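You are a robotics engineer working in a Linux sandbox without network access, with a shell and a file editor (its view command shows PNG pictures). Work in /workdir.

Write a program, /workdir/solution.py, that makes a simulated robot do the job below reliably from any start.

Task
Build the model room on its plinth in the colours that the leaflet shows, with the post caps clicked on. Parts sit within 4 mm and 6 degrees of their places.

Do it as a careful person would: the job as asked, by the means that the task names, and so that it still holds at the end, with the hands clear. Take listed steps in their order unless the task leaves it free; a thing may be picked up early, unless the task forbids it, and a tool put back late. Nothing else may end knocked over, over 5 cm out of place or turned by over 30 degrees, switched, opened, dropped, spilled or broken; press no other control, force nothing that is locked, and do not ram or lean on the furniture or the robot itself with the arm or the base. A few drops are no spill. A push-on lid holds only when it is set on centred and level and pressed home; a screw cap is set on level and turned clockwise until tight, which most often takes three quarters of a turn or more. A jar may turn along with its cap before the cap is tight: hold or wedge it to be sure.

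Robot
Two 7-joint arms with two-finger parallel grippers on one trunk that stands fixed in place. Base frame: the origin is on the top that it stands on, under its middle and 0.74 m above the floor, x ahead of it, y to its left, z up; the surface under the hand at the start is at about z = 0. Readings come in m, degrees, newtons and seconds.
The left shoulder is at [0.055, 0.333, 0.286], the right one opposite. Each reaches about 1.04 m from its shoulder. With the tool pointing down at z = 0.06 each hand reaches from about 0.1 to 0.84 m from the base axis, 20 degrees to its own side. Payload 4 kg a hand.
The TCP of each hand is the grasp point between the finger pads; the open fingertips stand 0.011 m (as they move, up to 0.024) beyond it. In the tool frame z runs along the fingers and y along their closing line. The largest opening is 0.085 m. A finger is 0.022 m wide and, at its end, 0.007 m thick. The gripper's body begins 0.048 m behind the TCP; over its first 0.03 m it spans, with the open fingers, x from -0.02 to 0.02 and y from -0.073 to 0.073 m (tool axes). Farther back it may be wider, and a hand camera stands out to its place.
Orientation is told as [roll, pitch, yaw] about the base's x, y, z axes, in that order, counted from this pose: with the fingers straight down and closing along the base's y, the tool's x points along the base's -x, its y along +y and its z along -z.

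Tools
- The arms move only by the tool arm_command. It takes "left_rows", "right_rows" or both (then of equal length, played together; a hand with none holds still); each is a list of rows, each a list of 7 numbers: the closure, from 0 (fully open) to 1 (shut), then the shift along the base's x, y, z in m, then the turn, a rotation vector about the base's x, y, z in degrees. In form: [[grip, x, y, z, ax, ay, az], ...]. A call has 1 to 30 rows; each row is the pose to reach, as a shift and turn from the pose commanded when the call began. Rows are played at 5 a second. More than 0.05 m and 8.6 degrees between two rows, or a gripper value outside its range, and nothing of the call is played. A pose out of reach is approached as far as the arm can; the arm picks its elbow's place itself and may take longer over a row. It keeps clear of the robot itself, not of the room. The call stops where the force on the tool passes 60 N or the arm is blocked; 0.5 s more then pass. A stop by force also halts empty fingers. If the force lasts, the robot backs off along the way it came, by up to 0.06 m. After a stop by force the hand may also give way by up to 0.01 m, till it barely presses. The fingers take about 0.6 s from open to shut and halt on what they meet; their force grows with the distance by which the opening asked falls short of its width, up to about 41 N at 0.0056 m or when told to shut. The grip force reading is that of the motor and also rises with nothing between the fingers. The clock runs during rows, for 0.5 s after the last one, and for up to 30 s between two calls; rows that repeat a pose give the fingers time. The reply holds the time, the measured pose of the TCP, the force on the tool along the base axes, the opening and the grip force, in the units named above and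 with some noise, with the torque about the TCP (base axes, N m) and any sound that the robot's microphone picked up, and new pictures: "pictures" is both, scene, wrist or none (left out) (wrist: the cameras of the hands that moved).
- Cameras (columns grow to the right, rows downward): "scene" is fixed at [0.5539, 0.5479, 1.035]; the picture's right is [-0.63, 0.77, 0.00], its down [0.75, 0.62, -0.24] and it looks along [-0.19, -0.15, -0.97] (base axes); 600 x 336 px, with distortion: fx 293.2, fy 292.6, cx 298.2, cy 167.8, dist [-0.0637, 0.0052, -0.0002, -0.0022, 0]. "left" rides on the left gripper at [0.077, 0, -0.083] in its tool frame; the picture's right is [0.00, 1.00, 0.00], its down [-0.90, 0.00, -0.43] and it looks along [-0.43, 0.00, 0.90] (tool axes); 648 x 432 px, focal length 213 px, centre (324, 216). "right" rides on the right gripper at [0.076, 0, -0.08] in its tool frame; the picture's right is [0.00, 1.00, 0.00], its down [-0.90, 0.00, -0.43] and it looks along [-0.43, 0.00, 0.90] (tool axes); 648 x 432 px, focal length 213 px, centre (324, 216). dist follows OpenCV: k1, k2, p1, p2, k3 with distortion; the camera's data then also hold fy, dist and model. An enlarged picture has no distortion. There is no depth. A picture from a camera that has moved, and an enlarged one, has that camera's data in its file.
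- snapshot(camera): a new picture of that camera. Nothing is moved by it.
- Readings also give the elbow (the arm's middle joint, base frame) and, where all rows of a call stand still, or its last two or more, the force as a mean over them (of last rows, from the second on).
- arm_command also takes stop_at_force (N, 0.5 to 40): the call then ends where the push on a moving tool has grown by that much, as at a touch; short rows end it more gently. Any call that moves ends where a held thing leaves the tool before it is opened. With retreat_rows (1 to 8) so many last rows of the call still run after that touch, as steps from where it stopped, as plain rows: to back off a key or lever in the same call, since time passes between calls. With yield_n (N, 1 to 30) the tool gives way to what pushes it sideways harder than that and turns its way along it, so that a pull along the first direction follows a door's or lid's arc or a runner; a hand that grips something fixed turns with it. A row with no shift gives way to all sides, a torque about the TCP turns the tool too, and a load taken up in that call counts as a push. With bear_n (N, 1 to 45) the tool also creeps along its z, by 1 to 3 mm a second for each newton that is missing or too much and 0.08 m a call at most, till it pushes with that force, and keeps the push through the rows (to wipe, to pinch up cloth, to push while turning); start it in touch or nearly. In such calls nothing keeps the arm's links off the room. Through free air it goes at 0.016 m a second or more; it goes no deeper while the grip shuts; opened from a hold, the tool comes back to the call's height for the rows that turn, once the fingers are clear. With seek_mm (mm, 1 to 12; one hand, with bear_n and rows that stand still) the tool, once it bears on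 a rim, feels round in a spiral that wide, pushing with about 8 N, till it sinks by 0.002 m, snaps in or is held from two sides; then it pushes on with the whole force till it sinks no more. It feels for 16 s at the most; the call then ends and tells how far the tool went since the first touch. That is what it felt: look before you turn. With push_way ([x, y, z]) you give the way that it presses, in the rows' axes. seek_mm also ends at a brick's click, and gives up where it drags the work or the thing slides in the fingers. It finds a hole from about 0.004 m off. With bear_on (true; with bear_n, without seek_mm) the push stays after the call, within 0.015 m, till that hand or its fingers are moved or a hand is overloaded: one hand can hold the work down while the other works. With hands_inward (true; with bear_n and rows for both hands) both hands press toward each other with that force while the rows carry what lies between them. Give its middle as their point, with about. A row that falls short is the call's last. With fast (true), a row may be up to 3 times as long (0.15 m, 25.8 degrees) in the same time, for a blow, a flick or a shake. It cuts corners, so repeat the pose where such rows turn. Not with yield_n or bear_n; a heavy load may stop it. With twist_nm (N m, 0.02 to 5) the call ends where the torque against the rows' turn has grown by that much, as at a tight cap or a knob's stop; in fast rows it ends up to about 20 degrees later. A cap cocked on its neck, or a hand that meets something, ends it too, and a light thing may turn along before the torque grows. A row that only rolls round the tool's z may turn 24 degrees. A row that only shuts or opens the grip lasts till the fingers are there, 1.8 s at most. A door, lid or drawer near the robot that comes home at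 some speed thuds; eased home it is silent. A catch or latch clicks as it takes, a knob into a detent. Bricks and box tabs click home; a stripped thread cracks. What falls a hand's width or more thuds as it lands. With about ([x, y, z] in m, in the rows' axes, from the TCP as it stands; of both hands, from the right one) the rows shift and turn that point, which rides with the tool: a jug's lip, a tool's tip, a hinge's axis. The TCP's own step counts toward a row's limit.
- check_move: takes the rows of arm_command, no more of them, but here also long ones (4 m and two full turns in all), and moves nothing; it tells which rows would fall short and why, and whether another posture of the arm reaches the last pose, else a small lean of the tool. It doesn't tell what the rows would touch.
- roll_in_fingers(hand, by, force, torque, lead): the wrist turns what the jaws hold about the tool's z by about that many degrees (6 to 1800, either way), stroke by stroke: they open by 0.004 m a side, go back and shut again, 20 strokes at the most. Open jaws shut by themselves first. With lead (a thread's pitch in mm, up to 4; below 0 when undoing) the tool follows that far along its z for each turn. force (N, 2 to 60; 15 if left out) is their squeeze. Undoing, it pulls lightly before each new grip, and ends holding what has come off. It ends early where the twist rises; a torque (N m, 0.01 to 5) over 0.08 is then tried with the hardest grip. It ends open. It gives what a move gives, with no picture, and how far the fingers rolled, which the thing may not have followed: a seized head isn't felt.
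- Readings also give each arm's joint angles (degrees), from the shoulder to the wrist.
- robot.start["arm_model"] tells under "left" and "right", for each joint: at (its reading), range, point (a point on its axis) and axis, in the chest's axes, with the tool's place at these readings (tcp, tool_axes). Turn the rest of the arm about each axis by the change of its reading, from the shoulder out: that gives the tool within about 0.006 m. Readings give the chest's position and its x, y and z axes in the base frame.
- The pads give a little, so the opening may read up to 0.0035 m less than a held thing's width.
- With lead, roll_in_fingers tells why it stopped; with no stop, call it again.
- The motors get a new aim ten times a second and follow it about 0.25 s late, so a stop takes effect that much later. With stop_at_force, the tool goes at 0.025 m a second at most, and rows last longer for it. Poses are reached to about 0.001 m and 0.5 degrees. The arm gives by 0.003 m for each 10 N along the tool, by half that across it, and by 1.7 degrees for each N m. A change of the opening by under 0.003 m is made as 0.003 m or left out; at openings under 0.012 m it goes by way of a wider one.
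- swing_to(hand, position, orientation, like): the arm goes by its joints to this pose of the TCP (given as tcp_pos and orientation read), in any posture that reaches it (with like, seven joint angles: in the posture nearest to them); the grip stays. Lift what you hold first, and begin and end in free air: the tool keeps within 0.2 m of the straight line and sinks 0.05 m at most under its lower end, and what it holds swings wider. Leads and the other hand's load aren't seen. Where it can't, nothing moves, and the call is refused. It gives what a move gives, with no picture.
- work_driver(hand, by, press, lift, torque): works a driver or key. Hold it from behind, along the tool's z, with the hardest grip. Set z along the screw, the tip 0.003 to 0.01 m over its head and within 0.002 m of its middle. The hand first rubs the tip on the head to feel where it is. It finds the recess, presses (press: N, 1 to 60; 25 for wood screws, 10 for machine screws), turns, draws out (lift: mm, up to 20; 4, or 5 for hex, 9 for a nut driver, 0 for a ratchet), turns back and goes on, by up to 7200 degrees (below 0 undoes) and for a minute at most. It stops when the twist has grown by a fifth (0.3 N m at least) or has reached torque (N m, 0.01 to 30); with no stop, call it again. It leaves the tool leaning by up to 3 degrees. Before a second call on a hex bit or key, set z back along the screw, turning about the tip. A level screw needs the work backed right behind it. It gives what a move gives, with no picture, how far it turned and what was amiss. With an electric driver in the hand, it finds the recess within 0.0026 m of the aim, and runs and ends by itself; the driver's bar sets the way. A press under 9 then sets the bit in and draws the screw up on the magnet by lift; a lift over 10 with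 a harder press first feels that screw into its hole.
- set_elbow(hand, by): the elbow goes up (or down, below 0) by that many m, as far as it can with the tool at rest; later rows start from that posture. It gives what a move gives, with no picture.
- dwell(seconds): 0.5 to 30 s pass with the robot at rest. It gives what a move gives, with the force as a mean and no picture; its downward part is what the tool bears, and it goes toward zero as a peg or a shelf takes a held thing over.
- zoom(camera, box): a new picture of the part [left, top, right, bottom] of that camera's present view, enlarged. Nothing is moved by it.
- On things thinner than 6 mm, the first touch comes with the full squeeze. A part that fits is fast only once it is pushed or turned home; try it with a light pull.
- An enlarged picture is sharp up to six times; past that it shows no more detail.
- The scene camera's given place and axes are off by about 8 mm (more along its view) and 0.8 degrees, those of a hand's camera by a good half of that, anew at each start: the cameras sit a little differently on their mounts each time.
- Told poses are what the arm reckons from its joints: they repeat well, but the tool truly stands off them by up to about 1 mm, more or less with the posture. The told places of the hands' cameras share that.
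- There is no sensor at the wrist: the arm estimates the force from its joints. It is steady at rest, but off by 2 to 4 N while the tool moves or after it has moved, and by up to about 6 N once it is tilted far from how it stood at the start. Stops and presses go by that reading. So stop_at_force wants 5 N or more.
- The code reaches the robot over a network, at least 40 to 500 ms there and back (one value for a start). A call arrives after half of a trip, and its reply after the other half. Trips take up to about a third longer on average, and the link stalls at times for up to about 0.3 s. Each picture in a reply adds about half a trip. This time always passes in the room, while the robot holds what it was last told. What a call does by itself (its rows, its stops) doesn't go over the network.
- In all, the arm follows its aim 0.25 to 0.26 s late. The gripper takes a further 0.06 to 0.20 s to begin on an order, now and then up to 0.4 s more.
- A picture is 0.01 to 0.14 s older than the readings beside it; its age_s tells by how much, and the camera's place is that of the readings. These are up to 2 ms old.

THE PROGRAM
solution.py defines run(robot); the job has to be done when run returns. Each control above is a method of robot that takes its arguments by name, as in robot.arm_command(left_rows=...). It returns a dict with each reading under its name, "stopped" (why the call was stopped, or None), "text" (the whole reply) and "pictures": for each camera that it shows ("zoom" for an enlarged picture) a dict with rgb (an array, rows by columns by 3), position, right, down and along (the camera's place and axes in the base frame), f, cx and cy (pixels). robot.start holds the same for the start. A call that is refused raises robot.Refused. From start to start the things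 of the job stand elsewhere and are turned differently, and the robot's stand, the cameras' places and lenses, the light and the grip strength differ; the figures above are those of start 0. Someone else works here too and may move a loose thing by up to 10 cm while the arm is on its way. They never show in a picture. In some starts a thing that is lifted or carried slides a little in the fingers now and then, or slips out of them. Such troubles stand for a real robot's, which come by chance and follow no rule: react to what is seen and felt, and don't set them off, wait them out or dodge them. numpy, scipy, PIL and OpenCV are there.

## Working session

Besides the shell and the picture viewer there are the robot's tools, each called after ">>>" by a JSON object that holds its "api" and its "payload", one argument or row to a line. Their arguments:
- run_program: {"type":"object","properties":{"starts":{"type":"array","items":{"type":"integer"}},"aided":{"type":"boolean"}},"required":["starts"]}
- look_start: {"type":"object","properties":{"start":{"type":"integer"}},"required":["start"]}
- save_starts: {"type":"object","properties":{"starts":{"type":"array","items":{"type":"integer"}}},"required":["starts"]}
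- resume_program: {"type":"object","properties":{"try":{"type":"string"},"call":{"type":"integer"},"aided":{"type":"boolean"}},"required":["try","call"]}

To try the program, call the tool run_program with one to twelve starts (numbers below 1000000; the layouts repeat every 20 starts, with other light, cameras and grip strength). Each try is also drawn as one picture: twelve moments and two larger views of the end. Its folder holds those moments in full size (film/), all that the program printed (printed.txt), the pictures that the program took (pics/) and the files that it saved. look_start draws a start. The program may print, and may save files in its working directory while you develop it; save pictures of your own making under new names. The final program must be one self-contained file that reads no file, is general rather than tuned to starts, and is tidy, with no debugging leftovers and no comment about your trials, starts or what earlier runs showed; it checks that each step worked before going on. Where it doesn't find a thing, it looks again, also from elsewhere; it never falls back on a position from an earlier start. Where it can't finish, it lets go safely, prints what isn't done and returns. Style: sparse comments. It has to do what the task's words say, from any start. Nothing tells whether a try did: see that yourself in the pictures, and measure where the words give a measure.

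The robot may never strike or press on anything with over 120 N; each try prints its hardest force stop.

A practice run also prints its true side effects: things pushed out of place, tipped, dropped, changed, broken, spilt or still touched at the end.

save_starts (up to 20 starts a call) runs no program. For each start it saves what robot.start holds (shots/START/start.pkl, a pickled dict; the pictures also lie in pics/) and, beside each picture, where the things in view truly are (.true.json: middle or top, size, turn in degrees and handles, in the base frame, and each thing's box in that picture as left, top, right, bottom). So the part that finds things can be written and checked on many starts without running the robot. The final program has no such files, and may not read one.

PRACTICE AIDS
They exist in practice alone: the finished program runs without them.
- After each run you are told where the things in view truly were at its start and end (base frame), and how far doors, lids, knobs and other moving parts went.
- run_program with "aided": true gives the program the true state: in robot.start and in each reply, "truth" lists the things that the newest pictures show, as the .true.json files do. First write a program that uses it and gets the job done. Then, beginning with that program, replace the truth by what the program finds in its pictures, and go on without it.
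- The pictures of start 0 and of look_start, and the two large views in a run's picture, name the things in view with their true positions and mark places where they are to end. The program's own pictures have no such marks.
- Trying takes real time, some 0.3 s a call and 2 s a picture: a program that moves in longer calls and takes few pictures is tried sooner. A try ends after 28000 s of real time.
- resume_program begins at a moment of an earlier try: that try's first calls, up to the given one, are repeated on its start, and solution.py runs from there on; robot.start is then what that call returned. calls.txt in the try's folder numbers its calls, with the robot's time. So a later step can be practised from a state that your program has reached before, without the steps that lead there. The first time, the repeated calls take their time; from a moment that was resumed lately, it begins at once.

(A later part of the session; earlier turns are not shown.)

```bash
cd /workdir; cat dev/src/p6_job.py; cat dev/t27.py
```

```text
# ---------------------------------------------------------------- looking round the table

LOOKOUT = 0.205
BORDER = Boxes.spans((-95, 95, 61, 95, 0, 22), (-95, -61, -95, 95, 0, 22), (87, 95, -95, 95, 0, 22), (-95, 95, -95, -87, 0, 22))
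ON_TABLE = leeway((25, 25, 0.4), (0.05, 0.05, 8))
FINE = (3, 2, 1.2, 1.2)


def outline(shape, pose, margin):
    return Boxes((0, 0, 0), shape.size / 2 + margin).at(pose).corners()[0]


def level_grid(middle, reach, step, height):
    ticks = np.arange(-reach, reach, step)
    return np.stack(np.meshgrid(ticks + middle[0], ticks + middle[1], [height]), -1)[:, :, 0]


def levelled(pose):
    """The pose, turned so that its axis nearest to the vertical is vertical."""
    axis = pose[:3, np.abs(pose[2, :3]).argmax()]
    return turned(pose, swing(axis, Z * np.sign(axis[2])), pose[:3, 3])


class Bench:
    """The arms, and what is known of the plinth and the parts."""

    def __init__(self, robot):
        self.link = Link(robot)
        self.arm, self.helper = Arm(self.link, 'left'), Arm(self.link, 'right')
        self.columns = sum((Boxes(arm.shoulder * (1, 1, 0.5), (0.06, 0.025, 0.2), turn(Z, a))
                            for arm in (self.arm, self.helper) for a in range(0, 180, 45)), Boxes())
        self.plinth = None
        self.built, self.loose, self.leads = {}, [], []
        self.stands, self.other_hand, self.trays = Boxes(), Boxes(), ()
        self.held, self.sweeps, self.overview = None, 0, []

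    def look(self, points=None, arm=None):
        arm = arm or self.arm
        if points is None:
            picture = self.link.call('snapshot', camera=arm.side)['pictures'][arm.side]
        else:
            picture = self.link.call('zoom', camera=arm.side, box=arm.camera.frame_box(arm.pose, points))['pictures']['zoom']
        return View(picture, arm.camera, arm.front())

    def structure(self, without=None):
        return sum((shape.boxes.at(self.plinth @ T) for name, (shape, T) in self.built.items() if name != without), Boxes())

    def screens(self, without=None, quality=0.0):
        """All known things but the plinth and one loose or built part."""
        return sum((thing.shape.boxes.at(thing.pose) for thing in self.loose if thing is not without and thing.quality > quality),
                   self.structure(without) + self.other_hand)

    def room(self, without=None, wary=True):
        boxes = self.columns + self.stands + TRUNK if wary else self.columns
        if self.plinth is not None:
            boxes = boxes + PLINTH.boxes.at(self.plinth) + self.screens(without, 0.0 if wary else 0.8)
        return Room(boxes, cKDTree(self.trays) if len(self.trays) else None)

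    def unseen_height(self):
        """How high a thing may stand that the room does not hold: as a post does, until all of them are accounted for."""
        shapes = [part[0] for part in (self.held, *self.built.values()) if part]
        shapes += [thing.shape for thing in self.loose if thing.quality > 0.75]
        return 0.08 if shapes.count(POST) >= len(SOCKETS) else 0.17

    def travel(self, goal, arm=None):
        """Up, across at the lowest clear height, and down to the goal."""
        arm = arm or self.arm
        if arm.twisted() and self.helper.aim[2, 2] < -0.5 and gap(arm.aim, goal)[0] > 0.012:
            arm.untwist()
        start, winding = arm.aim, arm.winding(arm.aim, goal)
        distance, degrees = gap(start, goal)
        if distance < 0.012 and degrees < 6:
            return arm.reach(goal)
        points = np.vstack([skin[::2] for skin in arm.skin(max(arm.opening, arm.width))])
        if self.held and arm is self.arm:
            part = apply(self.held[1], self.held[0].skin)
            points = np.vstack([points, part, part - 0.02 * goal[2, :3]])
        height, room = max(start[2, 3], goal[2, 3]), self.room()
        route = arm.route(*(shifted(T, (height - T[2, 3]) * Z) for T in (start, goal)), winding)
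        lift, floor = 0.0, self.unseen_height() if apart(start, goal[:3, 3]) > 0.06 else 0.03
        for T in route:
            low = apply(T, points)
            low = low[low[:, 2] < min(low[:, 2].min() + 0.15, 0.2)]
            while len(low) and lift < 0.3 and (low[:, 2].min() + lift < floor or room.distance(low + lift * Z) < 0.018):
                lift += 0.01
        route = [shifted(T, lift * Z) for T in route]
        arm.move(shifted(start, (height + lift - start[2, 3]) * Z), *route, goal)
        arm.stuck = np.any(np.greater(gap(arm.pose, goal), (5 * MM, 3)))
        if arm.stuck:
            raise Trouble(f'the {arm.side} hand did not get where it was sent')
        arm.raise_elbow()

    def vantage(self, place, yaw, height=LOOKOUT):
        """The hand over the place, or as near to that as it can be; at yaw 0 the camera is on the far side."""
        arm = self.arm
        out = arm.azimuth(place)
        p = arm.shoulder * (1, 1, 0) + np.clip(arm.radius(place), 0.22, 0.64) * bearing(out) + height * Z
        return frame(kept_off(p, np.zeros(3), 0.15), tool_down(out + 180 + yaw))

    def circle(self, place, points, yaws=(-115, 0, 115), height=LOOKOUT):
        """Views of the points from several sides."""
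        views, roll = [], self.arm.posture(self.arm.aim).roll
        for yaw in sorted(yaws, reverse=roll < 0):
            self.travel(self.vantage(place, yaw, height))
            views.append(self.look(points))
        return views

    def park(self, arm):
        yaw = np.clip(-arm.posture(arm.aim).roll, -120, 120)
        self.travel(frame(arm.shoulder * (1, 1, 0) + (0.3, 0, 0.33), tool_down(180 + yaw)), arm)

    def spot_plinth(self):
        """A first idea of where the plinth is."""
        pictures, arms = self.link.robot.start['pictures'], (self.arm, self.helper)
        views = [View(pictures[arm.side], arm.camera, arm.front()) for arm in arms]
        views.append(View(pictures['scene'], Camera(pictures['scene'])))
        for out in (0, 30, -30, None):
            guesses = [guess for view in views for guess in plinth_guesses(view) if guess[0] > 0.64]
            if guesses:
                return max(guesses, key=lambda guess: guess[0])[1]
            for arm in arms if out is not None else ():
                self.travel(frame(arm.shoulder * (1, 1, 0) + 0.34 * bearing(out) + 0.3 * Z, tool_down(out + 180)), arm)
            views = [self.look(arm=arm) for arm in arms]
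        raise Trouble('the plinth is nowhere in sight')

    def set_up(self):
        """Picks the working arm, finds its camera's true place and colour cast on the plinth, and surveys the table."""
        place = self.spot_plinth()[:3, 3]
        self.arm, self.helper = sorted((self.arm, self.helper), key=lambda arm: arm.radius(place))
        self.park(self.helper)
        for _ in range(4):
            self.travel(self.vantage(place, np.clip(-self.arm.posture(self.arm.aim).roll, -90, 90), 0.27))
            guesses = plinth_guesses(self.look())
            if not guesses:
                continue
            place = guesses[0][1][:3, 3]
            views = self.circle(place, outline(PLINTH, guesses[0][1], 0.02), (-135, -45, 45, 135))
            fit = Fit(PLINTH, guesses[0][1], views, ON_TABLE, reach=(16, 12, 9, 7, 5) + FINE, camera=self.arm.camera)
            if fit.score > 0.75:
                break
            self.arm.camera.error = np.eye(4)
        else:
            raise Trouble('the plinth could not be measured')
        self.plinth = fit.pose
        balance_on_plinth(views, self.plinth)
        self.sweep(views)

    def sweep(self, plinth_views=()):
        """Looks over the table, each time from other places, and notes where parts seem to be."""
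        arm, centre = self.arm, self.plinth[:3, 3]
        span, outward = (54, 80, 45, 100)[self.sweeps % 4], 0.04 * (self.sweeps % 3)
        ends = np.clip(arm.azimuth(centre) + np.array([-span, span]), *sorted((-72 * arm.mirror, 110 * arm.mirror)))
        ends = sorted(ends, key=lambda out: abs(out - arm.azimuth(arm.aim[:3, 3])))
        self.sweeps += 1
        self.overview = []
        for i, out in enumerate(np.linspace(*ends, 1 + round(np.ptp(ends) / 18))):
            radius = max(arm.radius(centre), 0.25) + (0.09 + outward) * (i % 2 == self.sweeps % 2)
            self.travel(self.vantage(arm.shoulder + radius * bearing(out), 0, 0.26))
            self.overview.append(self.look())
        if plinth_views:
            self.plinth = Fit(PLINTH, self.plinth, plinth_views + self.overview, ON_TABLE, reach=FINE, camera=arm.camera).pose
        self.leads = [fit for fit in self.detect(self.overview, centre, 0.5)
                      if fit.quality > 0.25 and 0.09 < arm.radius(fit.pose[:3, 3]) < 0.8 and fit.pose[0, 3] > -0.1
                      and apart(self.helper.aim, fit.pose[:3, 3]) > 0.2]
        for lead in self.leads:
            fresh = all(gap(lead.pose, thing.pose)[0] > 0.02 for thing in self.loose)
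            if fresh and lead.quality > 0.75 and self.plausible(lead) and not self.over_plinth(lead):
                self.loose.append(lead)

    def clutter(self):
        """Points round the plinth where the last sweep did not show bare table, or where a part lies."""
        cells, plinth = level_grid(self.plinth[:3, 3], 0.52, 4 * MM, 0), PLINTH.boxes.at(self.plinth)
        taken = share_seen(self.overview, 'table', cells, self.screens() + plinth) < 0.3
        cells = cells[ndimage.binary_opening(taken, np.ones((3, 3)))]
        parts = [apply(thing.pose, thing.shape.skin) * (1, 1, 0) for thing in self.loose]
        points = np.vstack([cells[plinth.distance(cells) > 0.012], *parts])
        return points[plinth.distance(points) > 5 * MM]

    def detect(self, views, centre, radius, hints=()):
        """Fits for all that looks like a loose part, best first."""
        known = self.structure()
        shapes = [shape for shape in PARTS if shape is GREY or any(shape is s and name not in self.built for name, s, _ in STEPS)]
        hull = Hull(views, {shape.colour for shape in shapes}, centre, radius, BORDER.at(self.plinth) + known)
        known += PLINTH.boxes.at(self.plinth)
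        things = candidates(hull, shapes) + [[(hint.shape, hint.pose)] for hint in hints if hint.shape in shapes]
        fits = sorted((best_fit(guesses, views, known) for guesses in things), key=lambda fit: -fit.quality)
        kept = []
        for fit in fits:
            taken = sum((other.shape.boxes.at(other.pose) for other in kept), known)
            clearance = taken.distance(apply(fit.pose, fit.shape.skin))
            separate = np.mean(clearance < 1 * MM) < 0.45 and np.mean(clearance < -1.5 * MM) < 0.12
            twin = fit.shape.kind in PANELS and any(other.shape is fit.shape and gap(other.pose, fit.pose)[0] < 0.1 for other in kept)
            if separate and not twin and (fit.shape is not CAP or taken.distance(fit.pose[None, :3, 3]) > 3 * MM):
                kept.append(fit)
        return kept

    def inspect(self, place, height=LOOKOUT):
        """A close look at the parts round a place."""
        region = np.array([(x, y, z) for x in (-0.11, 0.11) for y in (-0.11, 0.11) for z in (0, 0.1)]) + place * (1, 1, 0)
        views = self.circle(place, region, height=height)
        self.track_plinth(views, needed=False)
        hints = [thing for thing in self.loose + self.leads if apart(thing.pose, place) < 0.1]
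        found = [fit for fit in self.detect(views, place, 0.17, hints)
                 if fit.quality > 0.4 and (apart(fit.pose, place) < 0.1 or not self.over_plinth(fit))]
        self.loose = [thing for thing in self.loose if thing not in hints
                      and all(gap(thing.pose, fit.pose)[0] > 0.02 for fit in found)] + found
        for i, thing in enumerate(self.loose):
            if thing in found:
                self.loose[i] = self.refine(thing, views)
        self.loose = [thing for thing in self.loose if self.plausible(thing)
                      and thing.quality > max({CAP: 0.7, GREY: 0}.get(thing.shape, 0.55), 0.7 * self.over_plinth(thing))]
        doubtful = [fit for fit in hints + found if fit not in self.leads and not self.over_plinth(fit)]
        self.leads = [lead for lead in self.leads + doubtful
                      if apart(lead.pose, place) > 0.04 and all(gap(lead.pose, thing.pose)[0] > 0.02 for thing in self.loose)]
        self.note_stands()
        cells = level_grid(place, 0.1, 2 * MM, TRAY)
        tray = ndimage.uniform_filter(share_seen(views, 'tray', cells, self.screens()), 3) > 0.6
        self.trays = cells[ndimage.binary_opening(tray, np.ones((4, 4)))][:, :2]

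    def note_stands(self):
        """The block that the posts stand in is hard to see, but their row shows where it is."""
        feet = [thing.pose[:3, 3] * (1, 1, 0) for thing in self.loose if thing.shape is POST and thing.pose[2, 2] > 0.99]
        for foot, other in itertools.product(feet, feet + list(self.stands.centre * (1, 1, 0))):
            if abs(np.linalg.norm(other - foot) - 0.054) < 3 * MM and self.stands.distance(foot[None]) > 5 * MM:
                self.stands += Boxes.spans((-26, 26, -19, 19, 0, 27)).at(frame(foot, turn(Z, heading(other - foot))))

    def plausible(self, thing):
        """Whether the part is outside the robot and has anything to bear it up; if not, it was only seen by mistake."""
        points = apply(thing.pose, thing.shape.skin)
        borne = points[:, 2].min() < 0.034 or self.screens(thing).distance(points).min() < 3 * MM
        return borne and (self.columns + TRUNK).distance(thing.pose[None, :3, 3]) > 0

    def over_plinth(self, thing):
        """There the model's own white edges may pass for a part."""
        return np.abs(apply(inv(self.plinth), thing.pose[:3, 3])[:2]).max() < 0.1

    def refine(self, thing, views):
        """The part's pose with its neighbours taken into account; level, if that fits as well."""
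        screens, shape = self.screens(thing) + PLINTH.boxes.at(self.plinth), thing.shape
        guesses = cap_guesses(thing.pose[:3, 3]) if shape is CAP else [thing.pose]
        free = max((Fit(shape, T, views, leeway(8, 15), screens) for T in guesses),
                   key=lambda fit: fit.quality - angle(fit.pose[:3, 2], Z) / 1000)
        flat = frame(free.pose[:3, 3]) if shape is CAP else levelled(free.pose)
        level = Fit(shape, flat, views, leeway(5, np.where(np.abs(flat[2, :3]) > 0.9, 5, 0.05)), screens, (5,) + FINE)
        return level if level.quality > free.quality - (0.025 if shape is CAP else 0.18) else free

    def track_plinth(self, views, needed=True, held=Boxes()):
        """Follows the plinth, which is loose; True if it is where it was thought to be."""
        fit = Fit(PLINTH, self.plinth, views, ON_TABLE, self.screens() + held, (7, 5) + FINE)
        if fit.score > 0.5 and fit.count > 60:
            if needed or gap(fit.pose, self.plinth)[0] > 2 * MM:
                self.plinth = fit.pose
            return True
        return False

    def find_plinth(self):
        """Looks for a plinth that has moved, with what stands on it."""
        was = self.plinth
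        near = sorted(itertools.product((0, -0.025, 0.025), (0, -0.025, 0.025), (0, -16, 16, -32, 32)), key=np.linalg.norm)
        for yaw, height in ((0, 0.3), (90, 0.33), (-90, 0.33)):
            self.travel(self.vantage(was[:3, 3], yaw, height))
            view = self.look()
            held = self.held[0].boxes.at(self.arm.pose @ self.held[1]) if self.held else Boxes()
            seeds = [was] + [T @ frame(R=turn(Z, a)) for _, T in plinth_guesses(view)[:5] for a in range(0, 360, 90)]
            for x, y, degrees in near:
                for seed in (T for T in seeds if gap(T, was)[0] < 0.25):
                    guess = shifted(seed, (x, y, 0)) @ frame(R=turn(Z, degrees))
                    for reach in ((14, 10, 7, 5, 3), (5,) + FINE):
                        fit = Fit(PLINTH, guess, [view], ON_TABLE, self.structure().at(guess @ inv(was)) + held, reach)
                        guess = fit.pose
                    if fit.score > 0.7 and fit.count > 100 and self.corner_fits(fit.pose, [view], held):
                        self.plinth = fit.pose
                        return
        raise Trouble('the plinth was not found again')

    def corner_fits(self, pose, views, held):
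        """Whether the plinth shows its wide borders where this pose has them, not a quarter turn on."""
        poses = [pose @ frame(R=turn(Z, a)) for a in range(0, 360, 90)]
        scores = [Fit(PLINTH, T, views, ON_TABLE, self.structure().at(T @ inv(self.plinth)) + held, FINE).score for T in poses]
        return np.argmax(scores) == 0
from data import *
import collections
QT=collections.namedtuple('QT','shape pose quality')
def planner(run,n):
    p=pickle.load(open(f'/workdir/runs/{run}/plan{n}.pkl','rb'))
    s=int(run.split('start')[1])%20
    st=pickle.load(open(f'/workdir/shots/{s}/start.pkl','rb'))
    r=FakeRobot(); r.start=st; b=Builder(r)
    if p['side']=='right': b.arm,b.helper=b.helper,b.arm
    b.loose=[QT(PARTS[i],T,1.0) for i,T in p['loose']]; b.trays=p['trays']; b.stands=Boxes(**p['stands']); b.other_hand=Boxes(**p['other']); b.plinth=p['plinth']
    b.built={n:(s,T) for n,s,T in STEPS if n in p['built']}; b.tops=p['tops']; b.shunned=p['shunned']
    return b,Thing(PARTS[p['thing'][0]],p['thing'][1])
if __name__=='__main__':
    b,th=planner('024_start13',131)
    name,sh,T=STEPS[3]; arm=b.arm
    seat=b.seat(sh,T)[0]; print(seat[:3,3],arm.radius(seat[:3,3]))
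    room=b.room().around(seat[:3,3])
    for g in grips(sh)[:40]:
      if abs(g.tool[0,3])<.03 and not g.across:
        out=[]
        for f in sh.flips:
            for early in (0,.016,.034):
                G=shifted(seat@f@g.tool,early*Z)
                fi,bo=(apply(G,p) for p in arm.skin(g.width+8*MM))
                out.append(f"{arm.ease(G):.0f},{arm.ease(shifted(G,.1*Z)):.0f}/{min(room.distance(fi+r*Z) for r in (0,.015,.04,.07))*1e3:.0f},{min(room.distance(bo+r*Z) for r in (0,.015,.04,.07))*1e3:.0f}")
        print(np.round(g.tool[:3,3]*1e3),round(np.degrees(np.arctan2(g.tool[0,2],-g.tool[2,2]))),f'{g.cost:.1f}',' '.join(out))
    print([arm.posture(seat@f@grips(sh)[0].tool)[:3] for f in sh.flips])
```

```bash
cd /workdir; cat dev/src/p4_arm.py; cat dev/src/p2_parts.py
```

```text
# ---------------------------------------------------------------- the arms

class Link:
    """The robot with its latest readings."""

    def __init__(self, robot):
        self.robot, self.now, self.clicks = robot, dict(robot.start), 0

    def call(self, tool, **arguments):
        try:
            reply = getattr(self.robot, tool)(**arguments)
        except self.robot.Refused as refusal:
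            raise Trouble(f'{tool} was refused: {refusal}') from refusal
        if 'left_tcp_pos' in reply:
            self.now = reply
        self.clicks += any(sound in str(reply.get('heard')) for sound in ('snap', 'click'))
        return reply


def split_pose(R):
    """Tool axes as a lean (a rotation vector) and a yaw."""
    lean = swing(-Z, R[:, 2])
    return rotvec(lean), heading(lean.T @ R @ DOWN @ X)


def join_pose(lean, yaw):
    return turn(lean, np.linalg.norm(lean)) @ tool_down(yaw)


# In degrees: the bends of elbow and wrist, the last joint, and what is left before the wrist would bend backward.
Posture = collections.namedtuple('Posture', 'bend flex roll unflipped elbow')


class Arm:
    def __init__(self, link, side):
        self.link, self.side, self.mirror = link, side, 1 if side == 'left' else -1
        start = link.robot.start
        model = start['arm_model'][side]
        joints = np.array(model['point']) + start['chest position']
        self.shoulder = np.array([*joints[0, :2], joints[1, 2]])
        self.upper, self.fore = np.linalg.norm(joints[3] - joints[1]), np.linalg.norm(joints[5] - joints[3])
        self.wrist = np.linalg.norm(np.array(model['tcp']) - model['point'][5])
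        self.aim, self.settled, self.stuck = self.pose, 1, False
        self.opening, self.holding = WIDE_OPEN, False
        self.camera = Camera(start['pictures'][side], self.pose)
        self.rigid = wrist_boxes() + CAMERA_HOUSING.at(self.camera.mount)
        self.rigid_skin = self.rigid.skin(14 * MM)
        self.skins = {}

    def reading(self, name):
        return np.array(self.link.now[f'{self.side}_{name}'], float)

    @property
    def pose(self):
        R = Rotation.from_euler('xyz', self.reading('orientation'), degrees=True).as_matrix()
        return frame(self.reading('tcp_pos'), R @ DOWN)

    @property
    def width(self):
        return float(self.reading('grip_width'))

    def front(self):
        """The fingers and the palm as they stand."""
        return (finger_boxes(self.width) + palm_boxes(self.width)).at(self.pose)

    def skin(self, opening):
        """Points on the fingers, and on the rest of the hand."""
        key = round(opening / MM)
        if key not in self.skins:
            self.skins[key] = (finger_boxes(key * MM).skin(4.5 * MM),
                               np.vstack([palm_boxes(key * MM).skin(10 * MM), self.rigid_skin]))
        return self.skins[key]

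    def radius(self, p):
        return np.linalg.norm((p - self.shoulder)[:2])

    def azimuth(self, p):
        return heading(p - self.shoulder)

    def posture(self, T):
        """The arm with the tool at this pose and the elbow up."""
        tool = T[:3, 2]
        reach = T[:3, 3] - self.wrist * tool - self.shoulder
        d = np.linalg.norm(reach)
        bend = np.degrees(np.arccos(np.clip((d * d - self.upper ** 2 - self.fore ** 2) / (2 * self.upper * self.fore), -1, 1)))
        rise = np.arccos(np.clip((d * d + self.upper ** 2 - self.fore ** 2) / (2 * d * self.upper), -1, 1))
        hinge = unit(np.cross(Z, reach))
        elbow = self.upper * (np.cos(rise) * reach + np.sin(rise) * np.cross(reach, hinge)) / d
        forearm = unit(reach - elbow)
        flexing = np.cross(forearm, tool)
        axis = unit(flexing + 0.25 * hinge)
        roll = np.degrees(np.arctan2(-axis @ T[:3, 0], -axis @ T[:3, 1]))
        unflipped = 6 + np.degrees(flexing @ hinge + np.linalg.norm(np.cross(flexing, hinge)))
        return Posture(bend, angle(forearm, tool), roll, unflipped, self.shoulder + elbow)

    def ease(self, T):
        """Degrees left to the nearest joint limit; below 0 the pose is out of reach."""
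        bend, flex, roll, unflipped, _ = self.posture(T)
        return min(2 * (141.5 - bend), bend - 18, 112 - flex, 163 - abs(roll), unflipped)

    def rows(self, poses):
        closure = 1.0 if self.holding else 1 - self.opening / WIDE_OPEN
        return [[float(v) for v in (closure, *(T[:3, 3] - self.aim[:3, 3]), *rotvec(T[:3, :3] @ self.aim[:3, :3].T))]
                for T in poses]

    def line(self, goals, step=0.04):
        return [T for a, b in zip([self.aim, *goals], goals) for T in steps(a, b, step)]

    def play(self, poses, **options):
        """Plays the poses; False where the arm was stopped."""
        while poses:
            count = 30
            for i, T in enumerate(poses[:30]):
                if gap(self.aim, T)[1] > 165:
                    count = i
                    break
            batch, poses, begun = poses[:count], poses[count:], self.aim
            reply = self.link.call('arm_command', **{f'{self.side}_rows': self.rows(batch)}, pictures='none', **options)
            self.track(reply, begun, batch, 'bear_n' in options)
            if self.holding and (self.width < 3 * MM or 'left the tool' in str(reply['stopped'])):
                self.holding, self.opening = False, self.width
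                raise Dropped('the part slipped out of the fingers')
            if reply['stopped'] or (poses and np.any(np.greater(gap(self.aim, poses[0]), (0.049, 8.5)))):
                return False
        return True

    def track(self, reply, begun, batch, pressing):
        """Keeps an estimate of the commanded pose, which the rows count from."""
        pose = self.pose
        if "row's line" in str(reply['stopped']):
            along = [blend(a, b, t) for a, b in zip([begun] + batch, batch) for t in np.linspace(0, 1, 21)]
            self.aim, self.settled = min(along, key=lambda T: np.linalg.norm(T[:3, 3] - pose[:3, 3])), 1
        elif reply['stopped'] or pressing or np.any(np.greater(gap(pose, batch[-1]), (4 * MM, 2))):
            self.aim, self.settled = pose, 0
        elif np.linalg.norm(self.reading('wrist_force')) > 5.5:
            self.aim = batch[-1]
        else:
            self.settled += 1
            self.aim = blend(batch[-1], pose, max(0.25, 1 / self.settled))

    def move(self, *goals, step=0.04, **options):
        return self.play(self.line(goals, step), **options)

    def reach(self, *goals, step=0.04, **options):
        """Moves and makes sure that the hand got there."""
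        if not self.move(*goals, step=step, **options) or np.any(np.greater(gap(self.pose, goals[-1]), (5 * MM, 3))):
            raise Trouble(f'the {self.side} hand did not get where it was sent')

    def feel(self, goal, force, step=0.004):
        """Moves slowly; False where it meets something first."""
        return self.move(goal, step=step, stop_at_force=force)

    def touch(self, goal):
        """Goes on to the goal; True where it comes to bear on something first. A stop may be false, so it is tested."""
        way = unit(goal[:3, 3] - self.aim[:3, 3])
        for _ in range(5):
            self.feel(goal, 7)
            stopped = self.pose
            if (goal - stopped)[:3, 3] @ way < 2 * MM:
                return False
            self.move(shifted(self.aim, 2 * MM * way))
            if (self.pose - stopped)[:3, 3] @ way < 1.2 * MM:
                break
        return True

    def sink(self, goals):
        """Goes down by way of the goals; False once the hand lags, which shows a touch sooner than the force does."""
        lag = 0.0
        for i, goal in enumerate(goals):
            height, asked = self.pose[2, 3], self.aim[2, 3] - goal[2, 3]
            free = self.feel(goal, 9)
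            lag += (i > 0) * (asked - height + self.pose[2, 3])
            if not free or lag > 1.3 * MM:
                return False
        return True

    def seek(self):
        self.play([self.aim] * 2, bear_n=12, seek_mm=3, push_way=[0, 0, -1])

    def tip(self):
        return apply(self.pose, fingertip(self.width) * Z)

    def press(self, force, over):
        """Pushes down from a touch, up to that force or a click, with the fingertips kept over a point.

        The arm gives sideways under load, so each step steers it back. Returns how high the fingertips stood at the end.
        """
        start, clicks = shifted(self.aim, (over - self.tip()) * (1, 1, 0)), self.link.clicks
        for _ in range(24):
            aside = np.clip(0.7 * (over - self.tip()), -MM, MM) + self.aim[:3, 3] - start[:3, 3]
            goal = shifted(start, np.r_[np.clip(aside[:2], -8 * MM, 8 * MM), self.aim[2, 3] - start[2, 3] - 2.5 * MM])
            if not self.play([goal]):
                break
            self.aim = goal
            if self.link.clicks > clicks or self.reading('wrist_force')[2] > force:
                break
        height = self.tip()[2]
        self.move(start, shifted(start, 0.025 * Z), step=0.008)
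        return height

    def open(self, opening):
        if self.holding or abs(opening - self.opening) > 2 * MM:
            self.opening, self.holding = min(opening, WIDE_OPEN), False
            self.play([self.aim])

    def grip(self):
        self.opening = 0.0
        self.play([self.aim])
        self.holding = self.width > 3 * MM
        return self.width

    def route(self, start, goal, winding):
        """A straight way that keeps off the arm's own column and the trunk, with the yaw wound the given way."""
        (lean0, yaw0), (lean1, yaw1) = split_pose(start[:3, :3]), split_pose(goal[:3, :3])
        twist = wrap(yaw1 - yaw0)
        twist -= winding * 360 * np.sign(twist)
        n = int(np.ceil(max(gap(start, goal)[0] / 0.036, np.hypot(twist, np.linalg.norm(lean1 - lean0)) / 7.6, 1)))
        poses = []
        for t in np.arange(1, n + 1) / n:
            p = start[:3, 3] + t * (goal[:3, 3] - start[:3, 3])
            for axis, radius in ((self.shoulder, 0.27), (np.zeros(3), 0.15)):
                p = kept_off(p, axis, min(apart(start, axis), apart(goal, axis), radius))
            poses.append(frame(p, join_pose(lean0 + t * (lean1 - lean0), yaw0 + t * twist)))
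        return poses

    def winding(self, start, goal):
        """0 or 1: the way round that keeps the last joint off its stop."""
        joint = self.reading('joint angles')[6] * self.mirror
        first = self.posture(start).roll
        if abs(first) > 120 and abs(joint) > 100 and gap(start, self.aim)[1] < 30 and first * joint < 0:
            first -= 360 * np.sign(first)
        ends = []
        for winding in (0, 1):
            rolls = [first] + [self.posture(T).roll for T in self.route(start, goal, winding)[::-3][::-1]]
            ends.append(abs(np.unwrap(rolls, period=360)[-1]))
        return int(ends[1] < ends[0])

    def sag(self):
        return self.posture(self.pose).elbow[2] - self.reading('elbow')[2]

    def twisted(self):
        """Near its own column the arm may drift into a posture that runs a joint against its stop."""
        joints = self.reading('joint angles')
        flipped = joints[1] < -20 and abs(joints[0] * self.mirror + self.azimuth(self.aim[:3, 3])) > 90
        return self.stuck or flipped or abs(joints[0]) > 150 or self.sag() > 0.12

    def untwist(self):
        """Swings back to the usual posture, high up and with the upper arm upright, where the hand hardly has to move."""
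        self.stuck = False
        self.move(shifted(self.aim, max(0.0, 0.35 - self.aim[2, 3]) * Z))
        for out in (np.clip(self.azimuth(self.aim[:3, 3]), -15, 15), 35 * self.mirror):
            wrist = self.shoulder + 0.305 * bearing(out) + 0.375 * Z
            goal = frame(wrist + self.wrist * self.aim[:3, 2], self.aim[:3, :3])
            roll = self.posture(goal).roll
            goal = turned(goal, turn(Z, roll - np.clip(roll, -120, 120)), wrist)
            self.move(*self.route(self.aim, goal, self.winding(self.aim, goal)))
            bend, flex, roll = self.posture(goal)[:3]
            with contextlib.suppress(Trouble):
                self.link.call('swing_to', hand=self.side, position=goal[:3, 3].tolist(),
                               orientation=Rotation.from_matrix(goal[:3, :3] @ DOWN).as_euler('xyz', degrees=True).tolist(),
                               like=np.array([-out * self.mirror, 0, 0, bend, 0, flex, roll * self.mirror]).tolist())
                self.aim, self.settled = self.pose, 0
                return

    def raise_elbow(self):
        if self.sag() > 0.05:
            self.link.call('set_elbow', hand=self.side, by=float(self.sag()))
            self.settled = 0


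# ---------------------------------------------------------------- the kit and the hand (sizes in mm)

OUTLINE, MARK, SMOOTH, DETAIL = range(4)


def edge(a, b, face1, face2, sort, step=3.0):
    """Samples along an edge: point, tangent, the normals of its two faces and its sort."""
    a, b = np.array(a, float), np.array(b, float)
    n = max(1, round(np.linalg.norm(b - a) / step))
    return [np.r_[(a + (b - a) * (i + 0.5) / n) * MM, unit(b - a), face1, face2, sort] for i in range(n)]


def prism(outline, z0, z1, sort=OUTLINE, step=3.0, short=1.5):
    """Edges of an upright prism over an anticlockwise outline."""
    rows, points = [], [np.r_[p, 0.0] for p in outline]
    for a, b, c in zip(points, points[1:] + points[:1], points[2:] + points[:2]):
        side, following = unit(np.cross(b - a, Z)), unit(np.cross(c - b, Z))
        fine = step if np.linalg.norm(b - a) > 30 else short
        rows += edge(a + z1 * Z, b + z1 * Z, side, Z, sort, fine) + edge(a + z0 * Z, b + z0 * Z, side, -Z, sort, fine)
        if np.cross(side, following)[2] > 0:
            rows += edge(b + z0 * Z, b + z1 * Z, side, following, sort, step if z1 - z0 > 30 else 2.0)
    return rows


def lathe(profile, sort=OUTLINE, n=48, sharp=9):
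    """Edges of a turned body; the profile lists (radius, height) from the bottom up, the first few of them sharp."""
    profile = np.array(profile, float)
    normals = [np.array([0.0, -1.0])] + [unit(np.array([b[1] - a[1], a[0] - b[0]])) for a, b in zip(profile, profile[1:])]
    normals.append(np.array([0.0, 1.0]))
    rows = []
    for k in range(n):
        before, here, middle, after = (turn(Z, 360 * (k + d) / n) for d in (-0.5, 0, 0.5, 1))
        for i, (r, z) in enumerate(profile):
            below, above = (np.array([m[0], 0, m[1]]) for m in normals[i:i + 2])
            p = np.array([r, 0, z])
            rows += edge(here @ p, after @ p, middle @ below, middle @ above, sort if i < sharp else SMOOTH, 99)
            if i + 1 < len(profile):
                q = np.array([profile[i + 1, 0], 0, profile[i + 1, 1]])
                rows += edge(here @ p, here @ q, before @ above, middle @ above, SMOOTH if sort == OUTLINE else -1, 2.0)
    return [r for r in rows if r[12] >= 0]


def rectangle(x0, x1, y0, y1):
    return [(x0, y0), (x1, y0), (x1, y1), (x0, y1)]


def patch(outline, z, step):
    """The border of a flat patch that is not of the part's colour."""
    rows, points = [], [np.r_[p, z] for p in outline]
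    for a, b in zip(points, points[1:] + points[:1]):
        rows += edge(a, b, -unit(np.cross(b - a, Z)), Z, MARK, step)
    return rows


class Shape:
    def __init__(self, kind, colour, size, boxes, edges, flips):
        self.kind, self.colour, self.size, self.boxes = kind, colour, np.array(size) * MM, boxes
        self.edges = np.array(edges)
        self.flips = [frame(R=R) for R in flips]
        self.skin = boxes.skin(6 * MM)


def panel_shape(kind, colour, height, picture):
    h = height / 2
    edges, face = np.array(prism(rectangle(-65, 65, -3, 3), -h, h, short=0.5)), np.array(patch(picture, 3, 3.0))
    if kind == 'dado':
        edges[(edges[:, 2] < face[:, 1].max()) & (np.abs(edges[:, 4]) < 0.5), 12] = DETAIL
        face = face[face[:, 7] < -0.5]
    for R in (turn(X, 90), turn(Z, 180) @ turn(X, 90)):
        edges = np.vstack([edges, np.c_[(face[:, :12].reshape(-1, 4, 3) @ R.T).reshape(-1, 12), face[:, 12]]])
    return Shape(kind, colour, (130, 6, height), Boxes.spans((-65, 65, -3, 3, -h, h)), edges, [np.eye(3), turn(Z, 180)])


def post_shape():
    side = [(11, -11), (11, -3.5), (6, -3.5), (6, 3.5), (11, 3.5)]
    section = [tuple((turn(Z, 90 * k) @ np.r_[p, 0])[:2]) for k in range(4) for p in side]
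    bars = [(3.5 * i, 11 * i, 3.5 * j, 11 * j, -63, 62) for i in (-1, 1) for j in (-1, 1)]
    boxes = Boxes.spans(*bars, (-6, 6, -6, 6, -63, 62), (-2.8, 2.8, -2.8, 2.8, 62, 71), (-6.7, 6.7, -6.7, 6.7, -81, -63))
    edges = prism(section, -63, 62, step=5.0) + lathe([(4, 63), (4, 70), (3, 71)], DETAIL, 24)
    edges += prism(rectangle(-6.7, 6.7, -6.7, 6.7), -80.7, -63, DETAIL)
    return Shape('post', 'white', (22, 22, 126), boxes, edges, [turn(Z, 90 * k) for k in range(4)])


def peg_shape():
    return Shape('peg', 'wood', (8, 8, 8), Boxes.spans((-2.8, 2.8, -2.8, 2.8, 0, 8)), lathe([(4, 0), (4, 7), (3, 8)], n=36), [])


def rail_shape():
    """A bar with rounded edges, and a sharp tongue at each end."""
    edges = [row for row in prism(rectangle(-65, 65, -3, 3), -7, 7, step=2.0, short=0.5) if abs(row[0]) > 60 * MM]
    half = np.array([60.0, 6.0, 7.0])
    for along, (i, j) in enumerate(((1, 2), (0, 2), (0, 1))):
        for si, sj in itertools.product((-1, 1), repeat=2):
            way, u, v = np.eye(3)[along], si * np.eye(3)[i], sj * np.eye(3)[j]
            for face, other in ((u, v), (v, u)):
                middle, reach = (u + v) * half - 1.2 * other, way * (half - 1.5)
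                rows = edge(middle - reach, middle + reach, face, unit(u + v), SMOOTH, 3.0 if along == 0 else 1.5)
                edges += [row for row in rows if along != 1 or abs(row[1]) > 3 * MM]
    return Shape('rail', 'white', (130, 12, 14), Boxes.spans((-59.3, 59.3, -5.5, 5.5, -6.5, 6.5), (-65, 65, -3, 3, -7, 7)),
                 edges, [np.eye(3), turn(Z, 180), turn(X, 180), turn(Y, 180)])


def cap_shape():
    boxes = sum((Boxes.spans((-11.5, 11.5, -3.1, 3.1, -8.5, 4)).at(frame(R=turn(Z, a))) for a in range(0, 180, 30)),
                Boxes.spans((-3, 3, -3, 3, 4, 8)))
    edges = lathe([(11.2, -8.5), (12, -7.7), (12, 3.7), (5, 7.7), (1.5, 8.5)], sharp=3)
    return Shape('cap', 'gold', (24, 24, 17), boxes, edges, [turn(Z, a) for a in range(0, 360, 15)])


def plinth_shape():
    edges = prism(BASE, 0, 22, step=5.0) + patch(FLOOR, 22, 5.0)
    for x, y in SOCKETS:
        edges += patch(rectangle(x - 7, x + 7, y - 7, y + 7), 22, 2.0)
    return Shape('plinth', 'white', (190, 190, 22), Boxes.spans((-95, 95, -95, 95, 0, 22)), edges, [np.eye(3)])


SOCKETS = [(-72, 72), (72, 72), (-72, -72)]
BASE, FLOOR = rectangle(-95, 95, -95, 95), rectangle(-61, 87, -87, 61)
DECK, POST_TOP, TENON = 22 * MM, 148 * MM, 18 * MM
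PLINTH, POST, PEG, RAIL, CAP = plinth_shape(), post_shape(), peg_shape(), rail_shape(), cap_shape()
SKIRTING, WINDOW = rectangle(-65, 65, -21, -15), rectangle(-29, 29, -30, 23)
CLOCK = [14.3 * bearing(a)[:2] + (0, 5.7) for a in range(0, 360, 15)]
BLUE, GREEN = (panel_shape('dado', colour, 42, SKIRTING) for colour in ('blue', 'green'))
PINK = panel_shape('wall', 'pink', 68, CLOCK)
YELLOW, GREY = (panel_shape('wall', colour, 68, WINDOW) for colour in ('yellow', 'grey'))
PANELS, GROOVED = ('dado', 'wall'), ('dado', 'wall', 'rail')
PARTS = [POST, RAIL, CAP, BLUE, GREEN, PINK, YELLOW, GREY]


def left_wall(z):
    return frame(np.array([-72, 0, z]) * MM, turn(Z, 90))


def right_wall(z):
    return frame(np.array([0, 72, z]) * MM)


# The leaflet's steps: what goes where, in the plinth's frame.
STEPS = ([(f'post {i + 1}', POST, frame(np.array([x, y, 85]) * MM)) for i, (x, y) in enumerate(SOCKETS)]
         + [('blue dado panel', BLUE, left_wall(43)), ('green dado panel', GREEN, right_wall(43)),
            ('left dado rail', RAIL, left_wall(71)), ('right dado rail', RAIL, right_wall(71)),
            ('pink clock wall', PINK, left_wall(112)), ('yellow window wall', YELLOW, right_wall(112))]
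         + [(f'post cap {i + 1}', CAP, frame(np.array([x, y, 156.5]) * MM)) for i, (x, y) in enumerate(SOCKETS)])

WIDE_OPEN = 0.085


def fingertip(opening):
    """How far the fingertips stand beyond the TCP."""
    return 0.024 + 0.0572 * (np.sqrt(1 - (opening / 0.1144 - 0.096) ** 2) - 0.995)


def finger_boxes(opening):
    w, tip = opening / 2 / MM, fingertip(opening) / MM
    boxes = Boxes()
    for s in (-1, 1):
        boxes += Boxes.spans((-11, 11, s * w, s * (w + 7), tip - 37.5, tip),
                             (-9, 9, s * (w + 7), s * (w + 13), tip - 42, tip - 6))
    return boxes


def palm_boxes(opening):
    w, tip = opening / 2 / MM, fingertip(opening) / MM
    boxes = Boxes.spans((-10, 10, -22, 22, -68, -53), (-20, 20, -42, 42, -95, -68))
    for s in (-1, 1):
        knuckle = (0, s * (58 + w * 0.24), -68 - w * 0.5)
        boxes += Boxes.spans((-14, 14, s * (w + 3), s * (w + 28), tip - 55, tip - 40))
        boxes += Boxes.bar((0, s * (w + 9), tip - 54), (0, s * 14, -88), 38, 12)
        boxes += Boxes.bar((0, s * (w + 24), tip - 44), knuckle, 28, 13)
    return boxes


def wrist_boxes():
    drums = Boxes.spans((-37, 37, -16, 16, -200, -92), (-43, 43, -18, 18, -355, -200))
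    boxes = Boxes.spans((-59, -34, -19, 19, -127, -84), (36, 80, -46, 46, -172, -138), (34, 70, -6, 6, -126, -100))
    return sum((drums.at(frame(R=turn(Z, a))) for a in range(0, 180, 45)), boxes)


CAMERA_HOUSING = Boxes.spans((-16, 16, -14, 14, -30, 0))
TRUNK = Boxes.spans((-15, 15, -15, 15, 0, 250), (-112, 62, -25, 25, 65, 112), (-46, 46, -46, 46, 0, 65))  # its foot
```

```bash
cd /workdir; ls runs/041_start317 | head -30; ls runs/041_start317 | grep -c jpg; ls runs/041_start317 | grep -E 'o02[45]'; ls runs/041_start317/*.pkl; awk -F'[][]' '$2>=228 && $2<=256' runs/041_start317/log.txt | cut -c1-220 | head -50
```

```text
calls.txt
film
film.png
log.txt
meta.pkl
moves.txt
o0028_insp.jpg
o0030_insp.jpg
o0032_insp.jpg
o0041_hold.jpg
o0042_hold.jpg
o0046_hold.jpg
o0047_hold.jpg
o0053_chk.jpg
o0055_chk.jpg
o0057_chk.jpg
o0059_insp.jpg
o0061_insp.jpg
o0063_insp.jpg
o0071_hold.jpg
o0072_hold.jpg
o0076_hold.jpg
o0077_hold.jpg
o0082_hold.jpg
o0083_hold.jpg
o0085_hold.jpg
o0086_hold.jpg
o0090_hold.jpg
o0091_hold.jpg
o0097_chk.jpg
91
o0244_insp.jpg
o0246_insp.jpg
o0248_insp.jpg
o0253_insp.jpg
o0255_insp.jpg
o0257_insp.jpg
runs/041_start317/meta.pkl
runs/041_start317/plan248.pkl
runs/041_start317/plan257.pkl
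runs/041_start317/plan266.pkl
runs/041_start317/plan275.pkl
runs/041_start317/plan284.pkl
runs/041_start317/plan293.pkl
runs/041_start317/plan302.pkl
runs/041_start317/plan311.pkl
runs/041_start317/plan320.pkl
runs/041_start317/plan329.pkl
runs/041_start317/plan338.pkl
[233]  inspect -> 
[233]  pick rail/whi q1.09 s0.90 n376 (395.4,589.4,15.6)y-90.0t0.0 true(395,590,15)y90t0 grip(17,0,21) pitch5 cost1.3 open28
[238]  pick -> w0.012
[239]   > arm l  (394.9,572.5,64.1) F (-0.2,1.7,-1.7) w 0.0 the held thing left the tool; the commanded pose is now the measured o 
[239]  !! do Dropped('the part slipped out of the fingers')
[242] do =========== left dado rail t=538 cpu=77
[248]  inspect -> 
[248]  !! do Trouble('the hand has no room to take the rail')
[251] do =========== left dado rail t=583 cpu=116
```

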